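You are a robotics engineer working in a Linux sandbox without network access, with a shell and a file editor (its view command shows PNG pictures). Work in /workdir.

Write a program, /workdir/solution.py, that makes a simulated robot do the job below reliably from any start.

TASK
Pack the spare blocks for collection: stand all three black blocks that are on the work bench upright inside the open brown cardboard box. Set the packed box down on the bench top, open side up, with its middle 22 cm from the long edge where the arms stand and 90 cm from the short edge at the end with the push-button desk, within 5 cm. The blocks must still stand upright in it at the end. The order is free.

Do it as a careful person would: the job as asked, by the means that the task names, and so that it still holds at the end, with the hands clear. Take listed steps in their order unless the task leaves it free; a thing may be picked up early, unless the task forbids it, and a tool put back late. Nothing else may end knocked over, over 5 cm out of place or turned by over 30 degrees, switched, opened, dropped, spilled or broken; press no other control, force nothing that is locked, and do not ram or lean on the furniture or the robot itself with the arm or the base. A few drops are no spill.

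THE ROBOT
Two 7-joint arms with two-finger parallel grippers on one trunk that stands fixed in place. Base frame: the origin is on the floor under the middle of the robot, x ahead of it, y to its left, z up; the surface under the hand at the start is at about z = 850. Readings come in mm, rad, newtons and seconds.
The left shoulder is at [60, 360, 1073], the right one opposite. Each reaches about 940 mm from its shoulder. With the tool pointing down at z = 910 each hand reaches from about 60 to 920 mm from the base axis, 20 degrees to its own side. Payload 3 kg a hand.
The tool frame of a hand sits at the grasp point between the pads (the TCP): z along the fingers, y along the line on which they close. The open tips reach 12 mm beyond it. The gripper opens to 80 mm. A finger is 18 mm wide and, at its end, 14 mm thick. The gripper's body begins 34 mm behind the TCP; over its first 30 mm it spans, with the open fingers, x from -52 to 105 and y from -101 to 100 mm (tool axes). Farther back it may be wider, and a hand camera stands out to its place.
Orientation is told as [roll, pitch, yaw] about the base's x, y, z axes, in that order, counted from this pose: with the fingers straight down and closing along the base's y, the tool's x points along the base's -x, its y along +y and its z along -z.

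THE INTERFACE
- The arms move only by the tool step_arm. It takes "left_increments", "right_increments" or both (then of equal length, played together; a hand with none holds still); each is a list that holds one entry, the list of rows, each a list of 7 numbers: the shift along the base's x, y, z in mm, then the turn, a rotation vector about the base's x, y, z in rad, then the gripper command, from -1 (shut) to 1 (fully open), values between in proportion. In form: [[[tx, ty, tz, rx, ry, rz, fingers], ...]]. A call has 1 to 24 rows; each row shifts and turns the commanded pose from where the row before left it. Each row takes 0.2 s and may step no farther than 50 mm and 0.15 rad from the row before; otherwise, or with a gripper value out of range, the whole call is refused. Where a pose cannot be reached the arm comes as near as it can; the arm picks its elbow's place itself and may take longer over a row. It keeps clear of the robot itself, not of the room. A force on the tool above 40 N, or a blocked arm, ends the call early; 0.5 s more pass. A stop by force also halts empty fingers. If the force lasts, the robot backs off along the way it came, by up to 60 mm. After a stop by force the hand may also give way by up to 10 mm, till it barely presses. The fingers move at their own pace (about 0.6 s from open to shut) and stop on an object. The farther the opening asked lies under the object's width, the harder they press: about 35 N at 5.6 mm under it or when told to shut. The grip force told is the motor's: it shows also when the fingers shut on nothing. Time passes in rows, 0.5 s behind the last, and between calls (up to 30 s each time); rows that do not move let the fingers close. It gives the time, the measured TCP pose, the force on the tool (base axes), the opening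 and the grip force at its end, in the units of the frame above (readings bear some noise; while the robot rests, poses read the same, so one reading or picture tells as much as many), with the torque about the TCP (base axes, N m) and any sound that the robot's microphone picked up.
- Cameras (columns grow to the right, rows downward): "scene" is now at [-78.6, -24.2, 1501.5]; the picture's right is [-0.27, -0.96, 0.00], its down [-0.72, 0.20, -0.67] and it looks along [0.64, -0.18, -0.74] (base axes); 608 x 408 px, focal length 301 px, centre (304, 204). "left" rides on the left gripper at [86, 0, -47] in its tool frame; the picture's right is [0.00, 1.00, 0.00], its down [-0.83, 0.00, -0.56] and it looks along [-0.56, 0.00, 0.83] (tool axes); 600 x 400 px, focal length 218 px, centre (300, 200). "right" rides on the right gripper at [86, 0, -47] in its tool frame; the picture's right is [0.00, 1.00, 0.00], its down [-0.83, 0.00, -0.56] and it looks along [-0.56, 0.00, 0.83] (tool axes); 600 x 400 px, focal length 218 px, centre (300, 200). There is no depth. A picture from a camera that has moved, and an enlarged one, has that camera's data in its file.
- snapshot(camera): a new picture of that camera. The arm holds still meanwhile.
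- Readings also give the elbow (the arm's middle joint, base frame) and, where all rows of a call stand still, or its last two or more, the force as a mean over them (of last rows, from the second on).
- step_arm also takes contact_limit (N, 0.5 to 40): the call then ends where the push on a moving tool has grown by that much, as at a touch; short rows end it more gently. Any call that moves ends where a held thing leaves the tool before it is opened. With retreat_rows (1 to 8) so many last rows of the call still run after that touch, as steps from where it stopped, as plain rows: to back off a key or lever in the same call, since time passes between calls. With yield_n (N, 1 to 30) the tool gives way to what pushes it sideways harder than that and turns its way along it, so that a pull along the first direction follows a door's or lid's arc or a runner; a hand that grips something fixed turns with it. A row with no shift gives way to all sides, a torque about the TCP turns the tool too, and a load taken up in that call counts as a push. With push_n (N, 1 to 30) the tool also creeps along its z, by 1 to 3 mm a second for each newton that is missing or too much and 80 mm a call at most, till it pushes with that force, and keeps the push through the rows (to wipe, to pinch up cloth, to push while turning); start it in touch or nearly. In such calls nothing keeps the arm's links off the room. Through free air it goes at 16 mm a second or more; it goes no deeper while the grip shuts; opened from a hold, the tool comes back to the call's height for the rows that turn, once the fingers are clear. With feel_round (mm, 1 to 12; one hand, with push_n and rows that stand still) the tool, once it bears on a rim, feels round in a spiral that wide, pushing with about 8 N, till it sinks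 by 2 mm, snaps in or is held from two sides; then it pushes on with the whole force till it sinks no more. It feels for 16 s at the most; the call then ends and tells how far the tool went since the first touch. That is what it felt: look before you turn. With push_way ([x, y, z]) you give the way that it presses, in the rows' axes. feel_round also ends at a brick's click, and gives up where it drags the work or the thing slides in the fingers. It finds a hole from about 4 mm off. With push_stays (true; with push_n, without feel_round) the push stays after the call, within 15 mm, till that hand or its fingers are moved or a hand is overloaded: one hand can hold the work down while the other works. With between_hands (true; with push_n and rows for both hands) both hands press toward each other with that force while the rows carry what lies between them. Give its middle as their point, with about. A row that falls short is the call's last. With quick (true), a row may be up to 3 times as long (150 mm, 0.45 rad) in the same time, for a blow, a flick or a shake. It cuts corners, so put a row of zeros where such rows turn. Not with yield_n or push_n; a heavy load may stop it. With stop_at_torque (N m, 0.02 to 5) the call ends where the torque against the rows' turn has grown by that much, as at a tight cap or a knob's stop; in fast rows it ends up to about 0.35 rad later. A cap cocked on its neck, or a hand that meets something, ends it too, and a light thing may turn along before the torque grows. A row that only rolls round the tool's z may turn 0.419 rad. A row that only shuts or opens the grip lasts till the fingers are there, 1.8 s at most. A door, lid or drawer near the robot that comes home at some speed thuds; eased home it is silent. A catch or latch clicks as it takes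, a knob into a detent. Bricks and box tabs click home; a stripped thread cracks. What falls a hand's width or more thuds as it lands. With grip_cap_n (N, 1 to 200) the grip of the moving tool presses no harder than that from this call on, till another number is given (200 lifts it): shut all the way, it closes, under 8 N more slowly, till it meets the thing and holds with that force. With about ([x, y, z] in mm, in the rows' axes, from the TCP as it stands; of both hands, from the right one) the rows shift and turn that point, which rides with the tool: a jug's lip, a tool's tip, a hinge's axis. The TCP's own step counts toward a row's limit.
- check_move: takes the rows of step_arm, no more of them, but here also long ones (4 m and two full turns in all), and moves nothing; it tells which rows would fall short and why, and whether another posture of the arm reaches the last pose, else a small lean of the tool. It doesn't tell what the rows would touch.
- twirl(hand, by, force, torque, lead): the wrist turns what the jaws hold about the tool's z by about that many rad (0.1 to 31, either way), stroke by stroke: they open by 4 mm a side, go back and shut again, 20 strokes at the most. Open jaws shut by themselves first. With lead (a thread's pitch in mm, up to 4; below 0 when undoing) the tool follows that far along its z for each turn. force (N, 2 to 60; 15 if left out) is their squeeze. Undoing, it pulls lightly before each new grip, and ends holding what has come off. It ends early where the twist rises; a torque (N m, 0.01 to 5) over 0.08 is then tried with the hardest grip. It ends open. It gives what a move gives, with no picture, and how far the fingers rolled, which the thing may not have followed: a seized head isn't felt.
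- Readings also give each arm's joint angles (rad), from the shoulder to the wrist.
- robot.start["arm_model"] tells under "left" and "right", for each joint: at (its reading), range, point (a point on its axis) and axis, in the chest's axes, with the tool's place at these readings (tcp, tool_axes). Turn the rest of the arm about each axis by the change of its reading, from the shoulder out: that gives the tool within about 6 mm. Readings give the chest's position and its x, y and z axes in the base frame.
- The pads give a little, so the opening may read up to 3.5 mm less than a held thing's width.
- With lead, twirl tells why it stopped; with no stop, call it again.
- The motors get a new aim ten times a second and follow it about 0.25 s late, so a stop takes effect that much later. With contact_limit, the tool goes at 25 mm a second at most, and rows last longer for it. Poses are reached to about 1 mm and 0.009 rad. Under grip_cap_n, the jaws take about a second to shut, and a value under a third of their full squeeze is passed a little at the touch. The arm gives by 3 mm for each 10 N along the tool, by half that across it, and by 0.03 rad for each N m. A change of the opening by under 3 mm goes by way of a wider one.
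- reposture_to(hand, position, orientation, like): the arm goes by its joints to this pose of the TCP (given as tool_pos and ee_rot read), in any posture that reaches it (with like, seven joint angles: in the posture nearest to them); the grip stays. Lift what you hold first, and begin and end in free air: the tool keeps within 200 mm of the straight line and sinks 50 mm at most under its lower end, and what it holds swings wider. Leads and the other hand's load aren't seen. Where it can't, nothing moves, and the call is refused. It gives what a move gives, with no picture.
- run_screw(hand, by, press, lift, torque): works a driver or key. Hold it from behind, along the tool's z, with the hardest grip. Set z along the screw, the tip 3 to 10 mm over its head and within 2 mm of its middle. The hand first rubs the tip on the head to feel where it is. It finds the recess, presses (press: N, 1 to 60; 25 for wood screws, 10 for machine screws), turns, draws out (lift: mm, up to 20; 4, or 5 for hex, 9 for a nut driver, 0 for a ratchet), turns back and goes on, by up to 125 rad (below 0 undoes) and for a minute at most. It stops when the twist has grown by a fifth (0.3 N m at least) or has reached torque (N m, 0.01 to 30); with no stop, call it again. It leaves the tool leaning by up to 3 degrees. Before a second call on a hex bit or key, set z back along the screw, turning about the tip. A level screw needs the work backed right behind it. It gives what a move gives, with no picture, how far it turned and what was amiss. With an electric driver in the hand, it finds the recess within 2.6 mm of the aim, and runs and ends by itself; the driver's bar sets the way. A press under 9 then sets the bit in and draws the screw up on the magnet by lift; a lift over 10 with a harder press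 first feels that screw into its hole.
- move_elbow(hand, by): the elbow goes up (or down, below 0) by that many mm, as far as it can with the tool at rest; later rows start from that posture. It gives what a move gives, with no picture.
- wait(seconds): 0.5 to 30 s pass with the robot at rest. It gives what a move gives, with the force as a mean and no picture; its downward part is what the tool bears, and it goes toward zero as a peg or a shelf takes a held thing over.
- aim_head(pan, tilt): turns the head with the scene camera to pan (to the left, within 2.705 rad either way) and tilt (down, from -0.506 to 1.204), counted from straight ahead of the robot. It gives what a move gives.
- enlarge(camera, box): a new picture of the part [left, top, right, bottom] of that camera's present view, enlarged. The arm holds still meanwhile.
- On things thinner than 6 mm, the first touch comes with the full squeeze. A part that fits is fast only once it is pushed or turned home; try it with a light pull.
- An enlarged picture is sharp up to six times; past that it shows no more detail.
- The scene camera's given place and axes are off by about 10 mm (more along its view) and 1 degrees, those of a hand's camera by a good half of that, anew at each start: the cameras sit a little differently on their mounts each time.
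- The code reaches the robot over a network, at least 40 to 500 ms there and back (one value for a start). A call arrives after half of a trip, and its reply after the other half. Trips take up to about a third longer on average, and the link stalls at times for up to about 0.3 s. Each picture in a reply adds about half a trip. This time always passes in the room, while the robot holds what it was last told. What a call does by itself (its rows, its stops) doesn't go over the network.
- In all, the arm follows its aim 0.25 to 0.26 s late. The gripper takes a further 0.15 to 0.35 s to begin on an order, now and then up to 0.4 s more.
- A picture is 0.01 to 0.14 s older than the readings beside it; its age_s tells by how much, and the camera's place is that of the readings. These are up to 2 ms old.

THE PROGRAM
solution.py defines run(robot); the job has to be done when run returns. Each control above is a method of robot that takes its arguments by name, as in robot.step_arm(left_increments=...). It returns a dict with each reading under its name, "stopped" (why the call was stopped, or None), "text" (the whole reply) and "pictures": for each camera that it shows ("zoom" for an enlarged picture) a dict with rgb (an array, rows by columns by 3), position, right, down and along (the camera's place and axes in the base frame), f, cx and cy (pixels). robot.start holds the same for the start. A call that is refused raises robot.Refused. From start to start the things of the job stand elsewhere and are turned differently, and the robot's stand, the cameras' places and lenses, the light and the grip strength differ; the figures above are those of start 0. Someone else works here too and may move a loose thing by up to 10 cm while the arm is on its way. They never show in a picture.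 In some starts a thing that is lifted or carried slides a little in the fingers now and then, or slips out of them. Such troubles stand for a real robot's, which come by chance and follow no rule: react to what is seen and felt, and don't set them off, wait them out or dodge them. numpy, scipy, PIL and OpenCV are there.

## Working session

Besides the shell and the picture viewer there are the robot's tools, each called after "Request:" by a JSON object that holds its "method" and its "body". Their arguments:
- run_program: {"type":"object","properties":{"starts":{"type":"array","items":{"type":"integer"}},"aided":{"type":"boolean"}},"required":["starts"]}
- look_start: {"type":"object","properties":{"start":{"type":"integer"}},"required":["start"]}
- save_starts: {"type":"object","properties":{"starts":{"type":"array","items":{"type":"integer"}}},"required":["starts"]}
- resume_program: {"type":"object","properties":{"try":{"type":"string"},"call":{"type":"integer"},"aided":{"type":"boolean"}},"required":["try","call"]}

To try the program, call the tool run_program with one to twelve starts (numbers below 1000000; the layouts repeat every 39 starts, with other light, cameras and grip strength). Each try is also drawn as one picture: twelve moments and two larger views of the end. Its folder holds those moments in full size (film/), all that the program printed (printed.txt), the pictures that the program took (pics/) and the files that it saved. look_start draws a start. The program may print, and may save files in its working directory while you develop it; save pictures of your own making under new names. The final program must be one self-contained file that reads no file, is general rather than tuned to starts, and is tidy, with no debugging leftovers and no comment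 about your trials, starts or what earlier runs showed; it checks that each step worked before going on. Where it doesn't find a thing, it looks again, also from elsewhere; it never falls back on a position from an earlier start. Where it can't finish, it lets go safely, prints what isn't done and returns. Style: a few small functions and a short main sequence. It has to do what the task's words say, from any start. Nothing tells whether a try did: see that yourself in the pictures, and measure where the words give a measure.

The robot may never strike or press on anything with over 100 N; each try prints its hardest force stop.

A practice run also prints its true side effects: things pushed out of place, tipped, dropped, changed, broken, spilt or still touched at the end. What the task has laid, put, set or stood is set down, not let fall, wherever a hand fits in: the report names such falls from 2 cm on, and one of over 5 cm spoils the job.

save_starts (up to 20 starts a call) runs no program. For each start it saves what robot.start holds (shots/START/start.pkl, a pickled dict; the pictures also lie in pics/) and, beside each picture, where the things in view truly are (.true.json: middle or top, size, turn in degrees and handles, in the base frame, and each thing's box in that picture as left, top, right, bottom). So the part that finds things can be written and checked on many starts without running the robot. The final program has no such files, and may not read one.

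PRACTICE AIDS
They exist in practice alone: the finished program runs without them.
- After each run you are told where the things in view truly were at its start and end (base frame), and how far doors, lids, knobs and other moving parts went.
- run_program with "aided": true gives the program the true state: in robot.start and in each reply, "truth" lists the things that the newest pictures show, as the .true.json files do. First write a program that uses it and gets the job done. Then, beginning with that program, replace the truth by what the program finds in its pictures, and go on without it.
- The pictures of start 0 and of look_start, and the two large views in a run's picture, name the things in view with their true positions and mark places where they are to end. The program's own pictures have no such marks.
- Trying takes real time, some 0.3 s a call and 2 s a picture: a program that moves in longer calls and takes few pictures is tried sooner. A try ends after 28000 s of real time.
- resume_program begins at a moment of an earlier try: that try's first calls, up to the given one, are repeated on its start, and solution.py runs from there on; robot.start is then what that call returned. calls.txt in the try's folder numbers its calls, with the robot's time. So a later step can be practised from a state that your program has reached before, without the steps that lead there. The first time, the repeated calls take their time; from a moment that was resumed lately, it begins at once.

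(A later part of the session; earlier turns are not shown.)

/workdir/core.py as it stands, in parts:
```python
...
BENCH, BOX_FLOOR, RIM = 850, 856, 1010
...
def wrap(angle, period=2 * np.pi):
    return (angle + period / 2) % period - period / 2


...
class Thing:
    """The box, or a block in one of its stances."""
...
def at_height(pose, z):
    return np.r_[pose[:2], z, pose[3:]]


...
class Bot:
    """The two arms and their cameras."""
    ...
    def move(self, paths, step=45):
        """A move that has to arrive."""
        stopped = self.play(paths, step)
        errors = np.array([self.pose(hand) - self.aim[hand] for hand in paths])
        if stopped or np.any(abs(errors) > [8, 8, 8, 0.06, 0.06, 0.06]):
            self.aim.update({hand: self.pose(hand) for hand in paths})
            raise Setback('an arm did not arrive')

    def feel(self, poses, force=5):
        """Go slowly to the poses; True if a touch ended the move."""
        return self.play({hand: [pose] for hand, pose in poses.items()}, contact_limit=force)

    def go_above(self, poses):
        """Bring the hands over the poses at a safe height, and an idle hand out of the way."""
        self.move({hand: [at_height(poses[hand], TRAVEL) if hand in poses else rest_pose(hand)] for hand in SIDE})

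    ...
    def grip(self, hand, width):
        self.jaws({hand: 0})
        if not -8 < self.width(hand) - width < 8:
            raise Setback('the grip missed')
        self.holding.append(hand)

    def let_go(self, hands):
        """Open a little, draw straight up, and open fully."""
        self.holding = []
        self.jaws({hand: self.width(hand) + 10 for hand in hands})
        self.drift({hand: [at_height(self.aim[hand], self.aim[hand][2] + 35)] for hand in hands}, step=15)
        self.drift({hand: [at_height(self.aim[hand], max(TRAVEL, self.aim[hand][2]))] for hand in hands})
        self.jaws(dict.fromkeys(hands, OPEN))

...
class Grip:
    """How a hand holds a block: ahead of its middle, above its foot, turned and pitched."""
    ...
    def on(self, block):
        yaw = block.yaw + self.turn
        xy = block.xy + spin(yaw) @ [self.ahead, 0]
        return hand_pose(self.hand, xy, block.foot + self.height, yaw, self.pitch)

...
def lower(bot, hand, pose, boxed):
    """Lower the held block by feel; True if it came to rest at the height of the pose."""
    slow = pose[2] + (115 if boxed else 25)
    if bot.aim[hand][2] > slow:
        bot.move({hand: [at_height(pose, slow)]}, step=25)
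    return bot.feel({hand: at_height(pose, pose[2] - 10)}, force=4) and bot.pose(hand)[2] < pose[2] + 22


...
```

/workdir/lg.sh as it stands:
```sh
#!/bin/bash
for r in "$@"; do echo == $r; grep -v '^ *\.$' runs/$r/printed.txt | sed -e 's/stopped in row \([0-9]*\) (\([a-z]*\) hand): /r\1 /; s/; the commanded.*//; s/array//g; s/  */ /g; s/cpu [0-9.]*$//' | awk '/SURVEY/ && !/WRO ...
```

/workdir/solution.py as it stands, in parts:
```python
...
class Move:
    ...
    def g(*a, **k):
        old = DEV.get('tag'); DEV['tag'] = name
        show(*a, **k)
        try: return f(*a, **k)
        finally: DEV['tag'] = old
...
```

```bash
cd /workdir; ls runs | tail -5; W=220 ./lg.sh 020_start18 020_start6 020_start7
```

```text
019_start17
019_start22
020_start18
020_start6
020_start7
== 020_start18
11s #8 CAL [([-0.38, -0.3, -0.44], ([-3.8, -2.6, 6.1])), ([0.42, -0.85, -0.12], ([ 4.3, 1. , -1.7]))] [ 292. -950.] goal error [2. 0.]
26s #13 SURVEY <box 795 -41 38> [<upright 436 405 114>, <upright 428 127 36>, <upright 422 -130 112>] 
26s #13 MOVE <upright 422 -130 112> [right a0 h73 t0 p0.00] -> <upright 472 -385 0> lifts [20] lane 180 
74s #20 SURVEY <box 795 -41 38> [<upright 435 405 118>, <upright 428 126 36>, <upright 470 -386 -3>] 
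74s #20 MOVE <upright 428 126 36> [left a0 h73 t0 p0.00] -> <upright 472 560 0> lifts [20, 20, 20] lane 225 
120s #27 SURVEY <box 795 -40 38> [<upright 434 404 119>, <upright 471 -387 -1>, <upright 474 561 5>] 
120s #27 BOX <box 795 -40 38> <box 580 -50 90>
164s #33 SURVEY <box 578 -40 90> [<upright 475 -387 -1>, <upright 437 403 -69>, <upright 474 562 1>] 
164s #33 MOVE <upright 475 -387 -1> [right a0 h73 t0 p0.00] -> <upright 622 -77 -0 in> lifts [179] lane 330 
191s #35 INJECTED 118
Looking again: injected.
191s #35 at [(([ 597.4, -128.3, 1116.2, -0. , -0. , -0. ]), 69.8)] 
207s #40 SURVEY <box 578 -24 89> [<flat 558 -321 453>, <upright 473 561 1>, <upright 437 404 111>] 
207s #40 MOVE <upright 437 404 111> [left a0 h73 t180 p0.00] -> <upright 534 -23 -1 in> lifts [179] lane 242 
237s #42 INJECTED 84
Looking again: injected.
237s #42 at [(([ 529. , 0.9, 1114.2, 0. , -0. , -3. ]), 70.1)] 
257s #47 SURVEY <box 578 -24 89> [<flat 558 -322 453>, <upright 473 562 2>, <flat 568 68 513 in>] 
257s #47 DRAG <flat 568 68 513 in> ('left', 0, ([590.2, 26.7, 905. , 0. , 0. , -0.8]), ([ 10.5, -92.1])) 
302s #52 SURVEY <box 578 -24 89> [<flat 558 -321 453>, <upright 473 562 181>, <flat 580 -26 511 in>] 
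302s #52 MOVE <flat 580 -26 511 in> [right a22 h22 t180 p0.00] -> <flat 442 -560 -60> lifts [190] lane 139 
Looking again: the load slipped.
328s #54 at [(([ 602.7, -58. , 1063.1, 0. , 0. , -0.4]), 0.0)] r8 the held thing left the tool
345s #59 SURVEY <box 578 -24 89> [<flat 559 -321 454>, <upright 473 562 183>, <flat 582 -26 513 in>] 
345s #59 MOVE <flat 582 -26 513 in> [right a22 h22 t180 p0.00] -> <flat 442 -560 -60> lifts [190] lane 139 
400s #66 SURVEY <box 578 -24 89> [<flat 446 -565 300>, <flat 558 -321 454>, <upright 474 562 182>] 
400s #66 MOVE <upright 474 562 182> [left a0 h73 t180 p0.00] -> <upright 623 11 179 in> lifts [178] lane 331 
Looking again: the load slipped.
427s #68 at [(([ 527. , 369.3, 1107.8, 0. , 0. , 0. ]), 0.3)] r12 the held thing left the tool
443s #73 SURVEY <box 578 -24 89> [<flat 445 -566 300>, <flat 558 -320 454>, <flat 658 550 252>] | box [ 0.3 -1.8] 0.0; [ 0.3 -1.8] -0; WRONG ODD [653.0, 543.0, 884.0] yaw -17.0 tilt 79 z [856.0, 913.0]; [-0. 4.8] 3 
443s #73 MOVE <flat 445 -566 300> [right a25 h21 t0 p0.79] -> <upright 445 -566 390> lifts [-12] lane 152 
494s #80 SURVEY <box 578 -24 89> [<flat 559 -321 275>, <upside down 446 -573 34>, <flat 659 551 73>] | box [-0.2 -2. ] -0.2; WRONG ODD [446.0, -569.0, 898.0] yaw 30.0 tilt 180 z [850.0, 946.0]; WRONG ODD [653.0, 543.0, 8
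494s #80 MOVE <upside down 446 -573 34> [right a20 h73 t0 p0.79] -> <on edge 446 -573 34> lifts [64] lane 133 
562s #91 SURVEY <box 578 -24 89> [<on edge 444 -573 396>, <flat 558 -323 273>, <flat 659 550 73>] | box [ 0.4 -2. ] -0.2; [-4.3 -3. ] -3; WRONG ODD [653.0, 543.0, 884.0] yaw -17.0 tilt 79 z [856.0, 913.0]; [-0.1 2.1] 2 
562s #91 MOVE <on edge 444 -573 396> [right a25 h56 t0 p0.79] -> <upright 444 -573 396> lifts [30] lane 136 
612s #98 SURVEY <box 578 -24 89> [<flat 558 -321 274>, <upright 442 -577 39>, <flat 659 551 72>] | box [ 0.5 -2.1] -0.1; [-0.5 -3. ] 3; WRONG ODD [653.0, 543.0, 884.0] yaw -17.0 tilt 79 z [856.0, 913.0]; [-0.1 4. ] 3 
612s #98 MOVE <upright 442 -577 39> [right a0 h73 t0 p0.00] -> <upright 622 -61 -1 in> lifts [178] lane 330 
664s #106 SURVEY <box 578 -24 89> [<flat 558 -322 274>, <flat 659 551 73>, <upright 631 -60 180 in>] | box [ 0.5 -1.9] -0.2; [ 5.9 -0.6] 1; WRONG ODD [653.0, 543.0, 884.0] yaw -17.0 tilt 79 z [856.0, 913.0]; [-0.3 3.3] 3
664s #106 MOVE <flat 558 -322 274> [right a0 h22 t180 p0.00] -> <flat 472 -455 -60> lifts [20, 20, 20] lane 225 
714s #113 SURVEY <box 578 -24 89> [<flat 466 -448 298>, <flat 658 551 73>, <upright 632 -60 -2 in>] | box [ 0.5 -1.8] -0.1; [ 7.3 -0.9] -1; WRONG ODD [653.0, 543.0, 884.0] yaw -17.0 tilt 79 z [856.0, 913.0]; [-1.4 2.3] -
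714s #113 MOVE <flat 466 -448 298> [right a25 h21 t0 p0.79] -> <upright 466 -448 388> lifts [-12] lane 172 
Looking again: the load slipped.
742s #115 at [(([ 464. , -451.4, 954.4, 0. , -0.5, -1.1]), 0.2)] r13 the held thing left the tool
759s #120 SURVEY <box 578 -23 89> [<flat 460 -442 298>, <flat 659 550 72>, <upright 630 -60 -2 in>] | box [ 0.1 -1.5] -0.2; [ 5.5 -0.9] -1; WRONG ODD [653.0, 543.0, 884.0] yaw -17.0 tilt 79 z [856.0, 913.0]; [-1.5 1.1] -
759s #120 MOVE <flat 460 -442 298> [right a25 h21 t0 p0.79] -> <upright 460 -442 388> lifts [-12] lane 166 
808s #127 SURVEY <box 578 -24 89> [<upright 459 -445 38>, <flat 659 551 72>, <upright 631 -60 180 in>] | box [ 0.2 -1.8] -0.1; [ 6.3 -0.6] 1; WRONG ODD [653.0, 543.0, 884.0] yaw -17.0 tilt 79 z [856.0, 913.0]; [-1.3 -2.4
808s #127 MOVE <upright 459 -445 38> [right a0 h73 t0 p0.00] -> <upright 534 -23 179 in> lifts [179] lane 242 
867s #135 SURVEY <box 578 -24 89> [<flat 659 551 72>, <upright 533 -26 178 in>, <upright 629 -60 -1 in>] | box [ 0.2 -2. ] -0.2; [ 3.9 -0.8] -0; WRONG ODD [653.0, 543.0, 884.0] yaw -17.0 tilt 79 z [856.0, 913.0]; [ 1.3 -
867s #135 MOVE <flat 659 551 72> [left a0 h22 t0 p0.00] -> <flat 472 560 60> lifts [20, 20, 20] lane 225 
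917s #142 SURVEY <box 579 -24 89> [<upright 534 -26 178 in>, <upright 627 -59 179 in>, <flat 470 561 59>] 
917s #142 MOVE <flat 470 561 59> [left a25 h21 t0 p0.79] -> <upright 470 561 149> lifts [-12] lane 177 
967s #149 SURVEY <box 578 -24 89> [<upright 470 564 150>, <upright 533 -25 177 in>, <upright 628 -60 180 in>] 
967s #149 MOVE <upright 470 564 150> [left a0 h73 t180 p0.00] -> <upright 623 11 179 in> lifts [178] lane 331 
1021s #157 SURVEY <box 579 -24 89> [<upright 535 -25 178 in>, <upright 624 8 0 in>, <upright 628 -58 -2 in>] 
1021s #157 BOX <box 579 -24 89> <box 512 -50 90>
1047s #159 INJECTED box left 1
Looking again: injected.
1047s #159 at [(([ 543.3, 116.3, 1000. , 0. , -0. , -0. ]), 10.3), (([ 535.8, -196.4, 1001.5, -0. , -0. , -0. ]), 11.4)] 
1065s #164 SURVEY <box 551 -42 88> [<upright 508 -43 180 in>, <upright 599 -76 -2 in>, <upright 597 -10 1 in>] 
1065s #164 BOX <box 551 -42 88> <box 512 -50 90>
1106s #171 SURVEY <box 513 -51 90> [<upright 470 -52 181 in>, <upright 559 -18 182 in>, <upright 561 -83 178 in>] 
Done.
1106s #171 END 
== 020_start6
9s #8 CAL [([0.26, -0.11, -0.21], ([0.3, 4. , 2.6])), ([0.29, 0.01, 0.02], ([ 2.7, 2.4, -6.7]))] [ 294. -946.] goal error [4. 4.]
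21s #13 SURVEY <box 710 22 124> [<upright 570 -261 -14>, <upright 397 106 66>, <upright 369 -52 86>] 
21s #13 MOVE <upright 397 106 66> [left a0 h73 t180 p0.00] -> <upright 444 284 180> lifts [20] lane 150 
64s #20 SURVEY <box 709 22 125> [<upright 442 281 3>, <upright 570 -261 166>, <upright 369 -54 86>] 
64s #20 MOVE <upright 570 -261 166> [right a0 h73 t180 p0.00] -> <upright 474 -556 180> lifts [20, 20, 20] lane 225 
104s #27 SURVEY <box 709 22 124> [<upright 441 281 184>, <upright 477 -556 174>, <upright 370 -55 85>] 
104s #27 MOVE <upright 370 -55 85> [right a0 h73 t0 p0.00] -> <upright 474 -381 0> lifts [20] lane 180 
144s #34 SURVEY <box 710 22 124> [<upright 441 281 4>, <upright 473 -383 -0>, <upright 477 -556 -6>] 
144s #34 BOX <box 710 22 124> <box 580 -46 90>
169s #35 INJECTED box right 5
Looking again: injected.
169s #35 at [(([ 474.6, -96.3, 1013.4, -0. , -0. , 2. ]), 8.7)] 
184s #40 SURVEY <box 584 -59 116> [<upright 477 -382 -2>, <upright 444 283 3>, <upright 479 -556 -1>] 
184s #40 BOX <box 584 -59 116> <box 580 -46 90>
222s #46 SURVEY <box 579 -49 90> [<upright 478 -381 179>, <upright 445 284 184>, <upright 479 -555 179>] 
222s #46 MOVE <upright 478 -381 179> [right a0 h73 t180 p0.00] -> <upright 623 -85 180 in> lifts [179] lane 329 
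248s #48 INJECTED 136
Looking again: injected.
248s #48 at [(([ 589.2, -152.9, 1114.8, 0. , 0. , -0. ]), 70.0)] 
261s #53 SURVEY <box 579 -29 89> [<flat 547 -365 447>, <upright 480 -556 -0>, <upright 445 283 5>] 
261s #53 MOVE <upright 445 283 5> [left a0 h73 t180 p0.00] -> <upright 535 -28 -1 in> lifts [180] lane 241 
313s #61 SURVEY <box 579 -29 89> [<flat 546 -364 446>, <upright 480 -555 -4>, <upright 541 -30 179 in>] 
313s #61 MOVE <upright 480 -555 -4> [right a0 h73 t0 p0.00] -> <upright 623 -66 -1 in> lifts [178] lane 329 
339s #63 INJECTED 86
Looking again: injected.
339s #63 at [(([ 614.6, -88.4, 1112.8, 0. , 0. , -0. ]), 69.7)] 
352s #68 SURVEY <box 579 -30 89> [<flat 546 -365 446>, <flat 587 -104 271 in>, <upright 542 -32 174 in>] 
352s #68 MOVE <upright 542 -32 174 in> [left a0 h73 t0 p0.00] -> <upright 474 284 180> lifts [191] lane 180 
404s #75 SURVEY <box 579 -29 89> [<flat 547 -364 446>, <upright 481 281 182>, <flat 588 -106 270 in>] 
404s #75 DRAG <flat 588 -106 270 in> ('right', 0, ([588. , -66.9, 905. , 0. , 0. , 0.8]), ([-8.8, 76.9])) 
445s #80 SURVEY <box 580 -29 89> [<flat 546 -364 445>, <upright 481 281 183>, <flat 581 -30 270 in>] 
445s #80 MOVE <flat 581 -30 270 in> [left a-22 h22 t0 p0.00] -> <flat 474 529 60> lifts [190] lane 169 
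Looking again: the load slipped.
470s #82 at [(([ 572.1, 15.1, 1058.7, 0. , -0. , -1.4]), 0.0)] r8 the held thing left the tool
485s #87 SURVEY <box 579 -29 89> [<flat 547 -364 447>, <upright 481 281 2>, <flat 580 -24 271 in>] 
485s #87 MOVE <flat 580 -24 271 in> [left a-22 h22 t0 p0.00] -> <flat 474 529 60> lifts [190] lane 169 
534s #94 SURVEY <box 579 -29 89> [<flat 546 -364 447>, <upright 481 281 2>, <flat 476 530 421>] 
534s #94 MOVE <upright 481 281 2> [left a0 h73 t0 p0.00] -> <upright 624 6 -1 in> lifts [179] lane 330 
580s #102 SURVEY <box 579 -29 89> [<flat 546 -364 447>, <flat 477 529 423>, <upright 630 5 178 in>] 
580s #102 MOVE <flat 546 -364 447> [right a25 h21 t0 p0.79] -> <upright 546 -364 537> lifts [8] lane 252 
Looking again: the hand met something.
598s #103 at [(([ 545.8, -340.2, 952.7, -0. , 0.8, 1.5]), 80.1)] r4 the arm was blocked (forearm on something outside); the com
612s #108 SURVEY <box 580 -29 89> [<flat 546 -364 446>, <flat 476 530 422>, <upright 630 5 180 in>] 
612s #108 MOVE <flat 476 530 422> [left a25 h21 t0 p0.79] -> <upright 476 530 512> lifts [-12] lane 180 
Looking again: the block has been moved.
629s #110 at [(([485.6, 548.6, 917.7, 0. , 0.8, 1. ]), 80.0)] 
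664s #119 SURVEY <box 580 -29 89> [<flat 546 -365 446>, <flat 540 457 421>, <upright 629 6 179 in>] 
664s #119 DRAG <flat 546 -365 446> ('right', 0, ([ 545.6, -365.5, 899. , 0. , 0. , 0.8]), ([-43.3, -25. ])) 
705s #124 SURVEY <box 580 -29 89> [<flat 505 -387 445>, <flat 540 457 423>, <upright 629 5 180 in>] 
705s #124 MOVE <flat 540 457 423> [left a25 h21 t0 p0.79] -> <upright 540 457 513> lifts [-12] lane 244 
Looking again: the load slipped.
732s #126 at [(([543.8, 464.1, 940.2, -0. , -0.1, 1.1]), 0.0)] r10 the held thing left the tool
747s #131 SURVEY <box 580 -29 89> [<flat 504 -387 446>, <flat 553 480 419>, <upright 632 5 179 in>] 
747s #131 MOVE <flat 553 480 419> [left a25 h21 t0 p0.79] -> <upright 553 480 509> lifts [-12] lane 257 
790s #138 SURVEY <box 579 -29 89> [<flat 504 -387 265>, <upside down 554 480 -30>, <upright 630 6 179 in>] | box [-0.7 -0.7] 0.0; [4.5 0.7] -0; [0. 4.7] 0; WRONG ODD [552.0, 476.0, 898.0] yaw -31.0 tilt 180 z [850.0, 946
790s #138 MOVE <upside down 554 480 -30> [left a20 h73 t0 p0.79] -> <on edge 554 480 -30> lifts [64] lane 238 
852s #149 SURVEY <box 580 -29 89> [<flat 504 -388 265>, <on edge 552 478 -29>, <upright 628 6 179 in>] 
852s #149 MOVE <on edge 552 478 -29> [left a25 h56 t0 p0.79] -> <upright 552 478 -29> lifts [30] lane 241 
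897s #156 SURVEY <box 580 -29 89> [<flat 504 -387 265>, <upright 554 478 152>, <upright 630 6 180 in>] 
897s #156 MOVE <upright 554 478 152> [left a0 h73 t180 p0.00] -> <upright 536 -28 -1 in> lifts [178] lane 242 
952s #164 SURVEY <box 580 -29 89> [<flat 504 -387 265>, <upright 628 5 0 in>, <upright 540 -26 179 in>] 
952s #164 MOVE <flat 504 -387 265> [right a25 h21 t0 p0.79] -> <upright 504 -387 355> lifts [-12] lane 210 
Looking again: an arm did not arrive.
981s #166 at [(([ 504.3, -389.1, 962.6, 0. , -0.6, -1.7]), 72.9)] r14 the arm was blocked (forearm on something outside); the co
998s #171 SURVEY <box 578 -26 88> [<upright 531 -380 -3>, <upright 537 -23 180 in>, <upright 626 8 178 in>] 
998s #171 MOVE <upright 531 -380 -3> [right a0 h73 t0 p0.00] -> <upright 621 -64 -2 in> lifts [179] lane 327 
Looking again: the load slipped.
1022s #173 at [(([ 604.8, -116. , 1110.8, -0. , 0. , -0. ]), 0.1)] r14 the held thing left the tool
1061s #182 SURVEY <box 577 -25 88> [<on edge 450 -206 196>, <upright 624 8 175 in>, <upright 537 -22 1 in>] 
1061s #182 DRAG <on edge 450 -206 196> ('right', 0, ([ 415.1, -225.4, 935. , 0. , 0. , 1.5]), ([ -0., -100.])) 
1109s #187 SURVEY <box 577 -25 88> [<flat 448 -234 179>, <upright 537 -23 -1 in>, <upright 626 8 178 in>] 
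1109s #187 DRAG <flat 448 -234 179> ('right', 0, ([ 447.7, -261. , 899. , 0. , 0. , 0.8]), ([ -0., -100.])) 
1148s #192 SURVEY <box 577 -25 88> [<flat 450 -269 180>, <upright 628 8 180 in>, <upright 537 -22 -1 in>] 
1148s #192 DRAG <flat 450 -269 180> ('right', 0, ([ 449.5, -268.6, 899. , 0. , 0. , 1.5]), ([ -0., -100.])) 
1192s #197 SURVEY <box 577 -25 88> [<flat 452 -368 178>, <upright 537 -22 -1 in>, <upright 626 7 -2 in>] 
1192s #197 MOVE <flat 452 -368 178> [right a0 h22 t180 p0.00] -> <flat 474 -451 -60> lifts [20] lane 180 
1239s #204 SURVEY <box 578 -25 88> [<flat 473 -444 298>, <upright 538 -22 179 in>, <upright 626 8 -1 in>] 
1239s #204 MOVE <flat 473 -444 298> [right a25 h21 t0 p0.79] -> <upright 473 -444 388> lifts [-12] lane 177 
1275s #206 at [(([ 470.4, -441.3, 1079. , 0. , -0.8, -1.1]), 80.0)] 
Not done: practice limit.
1275s #206 END 
== 020_start7
9s #8 CAL [([0.18, 0.1, -0.11], ([-3.1, 8.6, 3. ])), ([-0.23, -0.17, -0.46], ([ 7.3, -1.6, 17. ]))] [ 292. -948.] goal error [2. 2.]
22s #13 SURVEY <box 782 37 106> [<upright 571 -236 -8>, <upright 484 45 167>, <upright 377 155 159>] 
22s #13 MOVE <upright 571 -236 -8> [right a0 h73 t0 p0.00] -> <upright 472 -383 0> lifts [20, 20, 20] lane 225 
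Looking again: the load slipped.
48s #15 at [(([ 472.8, -383.6, 944.3, 0. , -0. , 0. ]), 0.4)] r9 the held thing left the tool
64s #20 SURVEY <box 781 36 106> [<upright 483 45 -14>, <flat 512 -332 449>, <upright 376 154 157>] 
64s #20 MOVE <upright 376 154 157> [left a0 h73 t180 p0.00] -> <upright 442 422 180> lifts [20] lane 150 
104s #27 SURVEY <box 782 36 106> [<upright 483 45 -14>, <upright 442 420 8>, <flat 512 -333 450>] 
104s #27 MOVE <upright 483 45 -14> [left a0 h73 t0 p0.00] -> <upright 472 282 0> lifts [20] lane 180 
144s #34 SURVEY <box 782 36 106> [<upright 466 281 1>, <flat 511 -332 450>, <upright 442 420 5>] 
144s #34 MOVE <flat 511 -332 450> [right a0 h22 t0 p0.00] -> <flat 472 -488 -60> lifts [20] lane 180 
188s #41 SURVEY <box 781 36 106> [<flat 480 -508 301>, <upright 466 281 182>, <upright 442 420 8>] 
188s #41 BOX <box 781 36 106> <box 580 -48 90>
213s #42 INJECTED box left 5
Looking again: injected.
213s #42 at [(([ 466.8, -72.6, 1012.4, 0. , 0. , -1.3]), 8.0)] 
228s #47 SURVEY <box 581 -52 103> [<upright 468 282 4>, <flat 481 -505 300>, <upright 442 421 4>] 
228s #47 MOVE <upright 468 282 4> [left a0 h73 t0 p0.00] -> <upright 616 -7 13 in> lifts [179] lane 324 
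276s #55 SURVEY <box 581 -52 103> [<flat 482 -506 299>, <upright 442 422 3>, <upright 622 -7 193 in>] 
276s #55 MOVE <upright 442 422 3> [left a0 h73 t0 p0.00] -> <upright 538 -62 193 in> lifts [179] lane 246 
332s #63 SURVEY <box 581 -52 103> [<flat 482 -506 301>, <upright 543 -62 12 in>, <upright 620 -8 14 in>] 
332s #63 MOVE <flat 482 -506 301> [right a25 h21 t0 p0.79] -> <upright 482 -506 391> lifts [-12] lane 188 
381s #70 SURVEY <box 581 -52 103> [<upside down 482 -508 34>, <upright 543 -63 193 in>, <upright 619 -8 194 in>] 
381s #70 MOVE <upside down 482 -508 34> [right a20 h73 t0 p0.79] -> <on edge 482 -508 34> lifts [64] lane 169 
Looking again: the load slipped.
408s #72 at [(([ 470.5, -515.4, 956.5, 0. , -0.5, 0.6]), 0.1)] r13 the held thing left the tool
446s #81 SURVEY <box 581 -52 103> [<on edge 450 -524 33>, <upright 543 -63 13 in>, <upright 619 -7 14 in>] 
446s #81 MOVE <on edge 450 -524 33> [right a25 h56 t0 p0.79] -> <upright 450 -524 33> lifts [30] lane 142 
499s #88 SURVEY <box 581 -52 103> [<upright 450 -525 219>, <upright 543 -63 14 in>, <upright 619 -8 193 in>] 
499s #88 MOVE <upright 450 -525 219> [right a0 h73 t180 p0.00] -> <upright 632 -78 193 in> lifts [178] lane 340 
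529s #90 INJECTED 147
Looking again: injected.
529s #90 at [(([ 599.8, -160.5, 1113.3, 0. , 0. , 0.3]), 69.5)] 
543s #95 SURVEY <box 581 -53 103> [<upright 562 -258 22>, <upright 543 -62 193 in>, <upright 619 -8 15 in>] 
543s #95 DRAG <upright 562 -258 22> ('right', 0, ([ 540.1, -275.9, 959. , 0. , -0.3, 1.8]), ([-50. , -86.6])) 
586s #100 SURVEY <box 581 -52 103> [<upright 578 -265 200>, <upright 543 -63 14 in>, <upright 620 -8 194 in>] 
586s #100 MOVE <upright 578 -265 200> [right a0 h78 t270 p-0.35] -> <upright 472 -383 180> lifts [188, 78, 20] lane 110 
632s #107 SURVEY <box 581 -52 103> [<upright 474 -384 -3>, <upright 543 -62 14 in>, <upright 619 -8 14 in>] 
632s #107 MOVE <upright 474 -384 -3> [right a0 h73 t0 p0.00] -> <upright 632 -78 13 in> lifts [180] lane 340 
Looking again: the load slipped.
656s #109 at [(([ 479.4, -373.9, 1100.2, -0. , -0. , -0. ]), 0.2)] r7 the held thing left the tool
671s #114 SURVEY <box 581 -53 102> [<upright 475 -384 178>, <upright 543 -62 192 in>, <upright 620 -7 193 in>] 
671s #114 MOVE <upright 475 -384 178> [right a0 h73 t180 p0.00] -> <upright 632 -78 192 in> lifts [180] lane 340 
720s #122 SURVEY <box 581 -53 103> [<upright 544 -62 12 in>, <upright 629 -76 14 in>, <upright 618 -9 16 in>] 
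720s #122 BOX <box 581 -53 103> <box 512 -48 90>
747s #124 INJECTED box left 5
Looking again: injected.
747s #124 at [(([487.4, 106.8, 999.1, 0. , 0. , 0.2]), 11.6), (([ 537.9, -203.5, 998.5, -0. , -0. , 0.2]), 13.0)] 
763s #129 SURVEY <box 509 -49 100> [<upright 472 -58 190 in>, <upright 556 -75 12 in>, <upright 548 -9 12 in>] 
763s #129 BOX <box 509 -49 100> <box 512 -48 90>
799s #136 SURVEY <box 514 -51 90> [<upright 475 -52 181 in>, <upright 558 -18 2 in>, <upright 555 -84 -1 in>] 
Done.
799s #136 END 
```

```bash
cd /workdir && awk '$2>205 && $2<272' runs/019_start22/calls.txt | tr '\n' ';'; cat > exp.py <<'E'

np.set_printoptions(suppress=True, precision=1, linewidth=200)
def run(robot):
    bot = Bot(robot); hand = 'left'
    b = Thing('upright', 584, 8, 0, BOX_FLOOR); g = Grip(hand, 0, 73, 0, 0)
    T = [t for t in robot.snapshot(camera=hand)['truth'] if t['name'] == 'black block' and t['centre'][2] > 901 and t['centre'][0] < 800]
    print(T); b = Thing('upright', *T[0]['centre'][:2], wrap(np.radians(T[0]['yaw']), np.pi), BOX_FLOOR)
    bot.go_above({hand: g.on(b)}); bot.move({hand: [at_height(g.on(b), 985)]}); bot.feel({hand: g.on(b)}); bot.grip(hand, 36)
    bot.move({hand: [at_height(g.on(b), 929 + LIFT)]}); print(lower(bot, hand, g.on(b), False)); bot.let_go([hand])
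LIFT = 185
E
cat core.py exp.py > solution.py
```

```text
115 205.7 s step_arm;116 211.4 s step_arm;117 212.7 s step_arm;118 216.2 s step_arm;119 217.1 s step_arm;120 218.8 s step_arm;121 220.3 s step_arm;122 221.2 s step_arm;123 224.3 s step_arm;124 224.5 s snapshot;125 224.9 s snapshot;126 227.8 s step_arm;127 228.1 s snapshot;128 228.4 s snapshot;129 230.5 s step_arm;130 230.7 s snapshot;131 234.8 s check_move;132 237.7 s step_arm;133 239.0 s step_arm;134 239.2 s snapshot;135 242.9 s step_arm;136 243.1 s snapshot;137 244.5 s step_arm;138 247.6 s step_arm;139 249.5 s step_arm;140 251.1 s step_arm;141 253.0 s step_arm;142 254.6 s step_arm;143 256.4 s step_arm;144 258.1 s step_arm;145 259.6 s step_arm;146 262.5 s step_arm;147 262.7 s snapshot;148 263.0 s snapshot;149 266.1 s step_arm;150 266.3 s snapshot;151 266.8 s snapshot;152 269.0 s step_arm;153 269.1 s snapshot;
```

Request:
{"method": "resume_program", "body": {"try": "019_start22", "call": 129, "aided": true}}

```text
start 22: the program ran to its end; ended at 248 s after 12 calls; force stops 0; side effects: none; picture: runs/021_start22/film.png
truly, at the start (base frame, mm): black block middle [497.0, 355.0, 898.0], turned 104.0 degrees; ship carton top [659.0, 53.0, 856.0], turned 177.0 degrees; black block middle [311.0, 91.0, 898.0], turned -102.0 degrees; black block middle [494.0, -159.0, 898.0], turned 58.0 degrees; open cardboard box middle [657.0, 56.0, 930.0], turned 177.0 degrees; work bench top [660.0, 200.0, 850.0], turned -90.0 degrees; pivot bush middle [602.0, -342.0, 863.0], turned -90.0 degrees; parts bin middle [660.0, -370.0, 885.0], turned -90.0 degrees; pivot bush middle [628.0, -358.0, 863.0], turned -50.0 degrees; cap screw middle [797.0, -353.0, 859.0], turned 8.0 degrees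; pivot bush middle [674.0, -389.0, 864.0], turned 34.0 degrees; pivot bush middle [598.0, -372.0, 863.0], turned -70.0 degrees; cap screw middle [821.0, -358.0, 859.0], turned 20.0 degrees; pivot bush middle [627.0, -403.0, 864.0], turned -76.0 degrees; plug gauge middle [613.0, 435.0, 856.0], turned -78.0 degrees; cap screw middle [836.0, -369.0, 859.0], turned -158.0 degrees
truly, at the end (base frame, mm): black block middle [575.0, 19.0, 904.0], turned 172.0 degrees; black block middle [424.0, 504.0, 898.0], turned 0.0 degrees; black block middle [421.0, -334.0, 898.0], turned 0.0 degrees; open cardboard box middle [582.0, 5.0, 930.0], turned 90.0 degrees; pivot bush middle [602.0, -342.0, 863.0], turned -90.0 degrees; pivot bush middle [672.0, -334.0, 864.0], turned -131.0 degrees; pivot bush middle [628.0, -358.0, 863.0], turned -50.0 degrees; pivot bush middle [598.0, -372.0, 863.0], turned -70.0 degrees; parts bin middle [660.0, -370.0, 885.0], turned -90.0 degrees
truly, parts that move: line start button slides from 0 (shut) to 4 (open) mm: -0 at the start, -0 to -0 on the way, -0 at the end; parts scale tare button slides from 0 (shut) to 2 (open) mm: -0 at the start, -0 to -0 on the way, -0 at the end; far belt button slides from 0 (shut) to 4 (open) mm: -0 at the start, -0 to -0 on the way, -0 at the end; near belt button slides from 0 (shut) to 4 (open) mm: -0 at the start, -0 to -0 on the way, -0 at the end; top bench drawer slides from 0 (shut) to 420 (open) mm: 0 at the start, 0 to 0 on the way, 0 at the end
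[{'name': 'black block', 'centre': [578.0, 18.0, 904.0], 'size': [72.0, 36.0, 96.0], 'yaw': 172.0, 'tilt': 0, 'foot_top_z': [856.0, 952.0]}]
True
```

```bash
cd /workdir && sed -i 's/^LIFT = .*/LIFT = 20/' exp.py && cat core.py exp.py > solution.py
```

```text
(no output)
```

Request:
{"method": "resume_program", "body": {"try": "019_start22", "call": 129, "aided": true}}

```text
start 22: the program ran to its end; ended at 244 s after 11 calls; force stops 0; side effects: none; picture: runs/022_start22/film.png
truly, at the start (base frame, mm): black block middle [497.0, 355.0, 898.0], turned 104.0 degrees; ship carton top [659.0, 53.0, 856.0], turned 177.0 degrees; black block middle [311.0, 91.0, 898.0], turned -102.0 degrees; black block middle [494.0, -159.0, 898.0], turned 58.0 degrees; open cardboard box middle [657.0, 56.0, 930.0], turned 177.0 degrees; work bench top [660.0, 200.0, 850.0], turned -90.0 degrees; pivot bush middle [602.0, -342.0, 863.0], turned -90.0 degrees; parts bin middle [660.0, -370.0, 885.0], turned -90.0 degrees; pivot bush middle [628.0, -358.0, 863.0], turned -50.0 degrees; cap screw middle [797.0, -353.0, 859.0], turned 8.0 degrees; pivot bush middle [674.0, -389.0, 864.0], turned 34.0 degrees; pivot bush middle [598.0, -372.0, 863.0], turned -70.0 degrees; cap screw middle [821.0, -358.0, 859.0], turned 20.0 degrees; pivot bush middle [627.0, -403.0, 864.0], turned -76.0 degrees; plug gauge middle [613.0, 435.0, 856.0], turned -78.0 degrees; cap screw middle [836.0, -369.0, 859.0], turned -158.0 degrees
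truly, at the end (base frame, mm): black block middle [574.0, 18.0, 904.0], turned 172.0 degrees; black block middle [424.0, 504.0, 898.0], turned 0.0 degrees; black block middle [421.0, -334.0, 898.0], turned 0.0 degrees; open cardboard box middle [583.0, 5.0, 930.0], turned 90.0 degrees; pivot bush middle [602.0, -342.0, 863.0], turned -90.0 degrees; pivot bush middle [672.0, -334.0, 864.0], turned -131.0 degrees; pivot bush middle [628.0, -358.0, 863.0], turned -50.0 degrees; pivot bush middle [598.0, -372.0, 863.0], turned -70.0 degrees; parts bin middle [660.0, -370.0, 885.0], turned -90.0 degrees
truly, parts that move: line start button slides from 0 (shut) to 4 (open) mm: -0 at the start, -0 to -0 on the way, -0 at the end; far belt button slides from 0 (shut) to 4 (open) mm: -0 at the start, -0 to -0 on the way, -0 at the end
[{'name': 'black block', 'centre': [578.0, 18.0, 904.0], 'size': [72.0, 36.0, 96.0], 'yaw': 172.0, 'tilt': 0, 'foot_top_z': [856.0, 952.0]}]
True
```

```bash
cd /workdir && printf 'def run(robot):\n    robot.wait(seconds=0.5)\n' > solution.py; tail -3 runs/019_start22/calls.txt; awk '$2>262 && $2<272' runs/019_start22/calls.txt | tail -3;  awk '$2>440 && $2<450' runs/019_start22/calls.txt | tail -3
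```

```text
504 992.4 s snapshot
505 994.5 s step_arm
506 994.6 s snapshot
151 266.8 s snapshot
152 269.0 s step_arm
153 269.1 s snapshot
246 445.4 s snapshot
247 447.6 s step_arm
248 447.8 s snapshot
```

Request:
{"method": "resume_program", "body": {"try": "019_start22", "call": 129, "aided": true}}

```text
start 22: the program ran to its end; ended at 227 s after 1 calls; force stops 0; side effects: block was dropped, not set down; picture: runs/023_start22/film.png
truly, at the start (base frame, mm): black block middle [497.0, 355.0, 898.0], turned 104.0 degrees; ship carton top [659.0, 53.0, 856.0], turned 177.0 degrees; black block middle [311.0, 91.0, 898.0], turned -102.0 degrees; black block middle [494.0, -159.0, 898.0], turned 58.0 degrees; open cardboard box middle [657.0, 56.0, 930.0], turned 177.0 degrees; work bench top [660.0, 200.0, 850.0], turned -90.0 degrees; pivot bush middle [602.0, -342.0, 863.0], turned -90.0 degrees; parts bin middle [660.0, -370.0, 885.0], turned -90.0 degrees; pivot bush middle [628.0, -358.0, 863.0], turned -50.0 degrees; cap screw middle [797.0, -353.0, 859.0], turned 8.0 degrees; pivot bush middle [674.0, -389.0, 864.0], turned 34.0 degrees; pivot bush middle [598.0, -372.0, 863.0], turned -70.0 degrees; cap screw middle [821.0, -358.0, 859.0], turned 20.0 degrees; pivot bush middle [627.0, -403.0, 864.0], turned -76.0 degrees; plug gauge middle [613.0, 435.0, 856.0], turned -78.0 degrees; cap screw middle [836.0, -369.0, 859.0], turned -158.0 degrees
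truly, at the end (base frame, mm): black block middle [578.0, 18.0, 904.0], turned 172.0 degrees; ship carton top [582.0, 3.0, 856.0], turned 90.0 degrees; black block middle [424.0, 504.0, 898.0], turned 0.0 degrees; black block middle [421.0, -334.0, 898.0], turned 0.0 degrees; open cardboard box middle [585.0, 5.0, 930.0], turned 90.0 degrees; work bench top [660.0, 200.0, 850.0], turned -90.0 degrees; pivot bush middle [602.0, -342.0, 863.0], turned -90.0 degrees; parts bin middle [660.0, -370.0, 885.0], turned -90.0 degrees; pivot bush middle [628.0, -358.0, 863.0], turned -50.0 degrees; pivot bush middle [672.0, -334.0, 864.0], turned -131.0 degrees; pivot bush middle [598.0, -372.0, 863.0], turned -70.0 degrees; line start button middle [675.0, -525.0, 943.0], slid to -0.0 (shut 0.0, open 4.0); pivot bush middle [627.0, -403.0, 864.0], turned -76.0 degrees; pivot bush middle [674.0, -389.0, 864.0], turned 34.0 degrees; far belt button middle [765.0, -525.0, 943.0], slid to -0.0 (shut 0.0, open 4.0); cap screw middle [797.0, -353.0, 859.0], turned 8.0 degrees
truly, parts that move: line start button slides from 0 (shut) to 4 (open) mm: -0 at the start, -0 to -0 on the way, -0 at the end; far belt button slides from 0 (shut) to 4 (open) mm: -0 at the start, -0 to -0 on the way, -0 at the end
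```

```bash
cd /workdir && awk '$2>896' runs/019_start22/calls.txt | tr '\n' ';'
```

```text
454 897.9 s step_arm;455 898.0 s snapshot;456 898.4 s snapshot;457 900.4 s step_arm;458 900.6 s snapshot;459 906.5 s check_move;460 909.8 s step_arm;461 911.1 s step_arm;462 911.3 s snapshot;463 915.3 s step_arm;464 915.5 s snapshot;465 916.9 s step_arm;466 920.0 s step_arm;467 921.6 s step_arm;468 927.1 s step_arm;469 928.6 s step_arm;470 928.8 s snapshot;471 930.6 s step_arm;472 936.2 s step_arm;473 937.5 s step_arm;474 939.3 s step_arm;475 941.0 s step_arm;476 942.3 s step_arm;477 947.9 s step_arm;478 949.1 s step_arm;479 949.3 s snapshot;480 949.6 s snapshot;481 952.9 s step_arm;482 953.1 s snapshot;483 953.4 s snapshot;484 955.6 s step_arm;485 955.8 s snapshot;486 965.4 s step_arm;487 965.8 s snapshot;488 966.1 s snapshot;489 971.0 s step_arm;490 972.9 s step_arm;491 974.6 s step_arm;492 976.1 s step_arm;493 978.6 s step_arm;494 980.2 s step_arm;495 981.5 s step_arm;496 983.2 s step_arm;497 984.7 s step_arm;498 986.4 s step_arm;499 988.7 s step_arm;500 988.9 s snapshot;501 989.2 s snapshot;502 991.9 s step_arm;503 992.1 s snapshot;504 992.4 s snapshot;505 994.5 s step_arm;506 994.6 s snapshot;
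```

Request:
{"method": "resume_program", "body": {"try": "019_start22", "call": 457, "aided": true}}

```text
start 22: the program ran to its end; ended at 890 s after 1 calls; force stops 1, the hardest at 40 N; side effects: block tipped; card was pushed out of place; scale was pushed out of place; block was dropped, not set down; block was dropped, not set down; block was dropped, not set down; picture: runs/024_start22/film.png
truly, at the start (base frame, mm): black block middle [497.0, 355.0, 898.0], turned 104.0 degrees; ship carton top [659.0, 53.0, 856.0], turned 177.0 degrees; black block middle [311.0, 91.0, 898.0], turned -102.0 degrees; black block middle [494.0, -159.0, 898.0], turned 58.0 degrees; open cardboard box middle [657.0, 56.0, 930.0], turned 177.0 degrees; work bench top [660.0, 200.0, 850.0], turned -90.0 degrees; pivot bush middle [602.0, -342.0, 863.0], turned -90.0 degrees; parts bin middle [660.0, -370.0, 885.0], turned -90.0 degrees; pivot bush middle [628.0, -358.0, 863.0], turned -50.0 degrees; cap screw middle [797.0, -353.0, 859.0], turned 8.0 degrees; pivot bush middle [674.0, -389.0, 864.0], turned 34.0 degrees; pivot bush middle [598.0, -372.0, 863.0], turned -70.0 degrees; cap screw middle [821.0, -358.0, 859.0], turned 20.0 degrees; pivot bush middle [627.0, -403.0, 864.0], turned -76.0 degrees; plug gauge middle [613.0, 435.0, 856.0], turned -78.0 degrees; cap screw middle [836.0, -369.0, 859.0], turned -158.0 degrees
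truly, at the end (base frame, mm): black block middle [617.0, 39.0, 904.0], turned 179.0 degrees; ship carton top [582.0, 3.0, 856.0], turned 90.0 degrees; black block middle [519.0, 106.0, 892.0], turned -75.0 degrees; black block middle [507.0, -234.0, 898.0], turned 3.0 degrees; open cardboard box middle [585.0, 5.0, 930.0], turned 90.0 degrees; work bench top [660.0, 200.0, 850.0], turned -90.0 degrees; pivot bush middle [672.0, -334.0, 864.0], turned -131.0 degrees; parts bin middle [660.0, -370.0, 885.0], turned -90.0 degrees; pivot bush middle [602.0, -342.0, 863.0], turned -90.0 degrees; pivot bush middle [628.0, -358.0, 863.0], turned -50.0 degrees; pivot bush middle [674.0, -389.0, 864.0], turned 34.0 degrees; pivot bush middle [598.0, -372.0, 863.0], turned -70.0 degrees; pivot bush middle [627.0, -403.0, 864.0], turned -76.0 degrees; cap screw middle [797.0, -353.0, 859.0], turned 8.0 degrees; cap screw middle [821.0, -358.0, 859.0], turned 20.0 degrees; line start button middle [675.0, -525.0, 943.0], slid to -0.0 (shut 0.0, open 4.0)
truly, parts that move: line start button slides from 0 (shut) to 4 (open) mm: -0 at the start, -0 to -0 on the way, -0 at the end; far belt button slides from 0 (shut) to 4 (open) mm: -0 at the start, -0 to -0 on the way, -0 at the end; stop button slides from 0 (shut) to 4 (open) mm: -0 at the start, -0 to -0 on the way, -0 at the end; parts scale tare button slides from 0 (shut) to 2 (open) mm: -0 at the start, -0 to -0 on the way, -0 at the end; top bench drawer slides from 0 (shut) to 420 (open) mm: 0 at the start, 0 to 0 on the way, 0 at the end; label printer power button slides from 0 (shut) to 2 (open) mm: -0 at the start, -0 to -0 on the way, -0 at the end
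```

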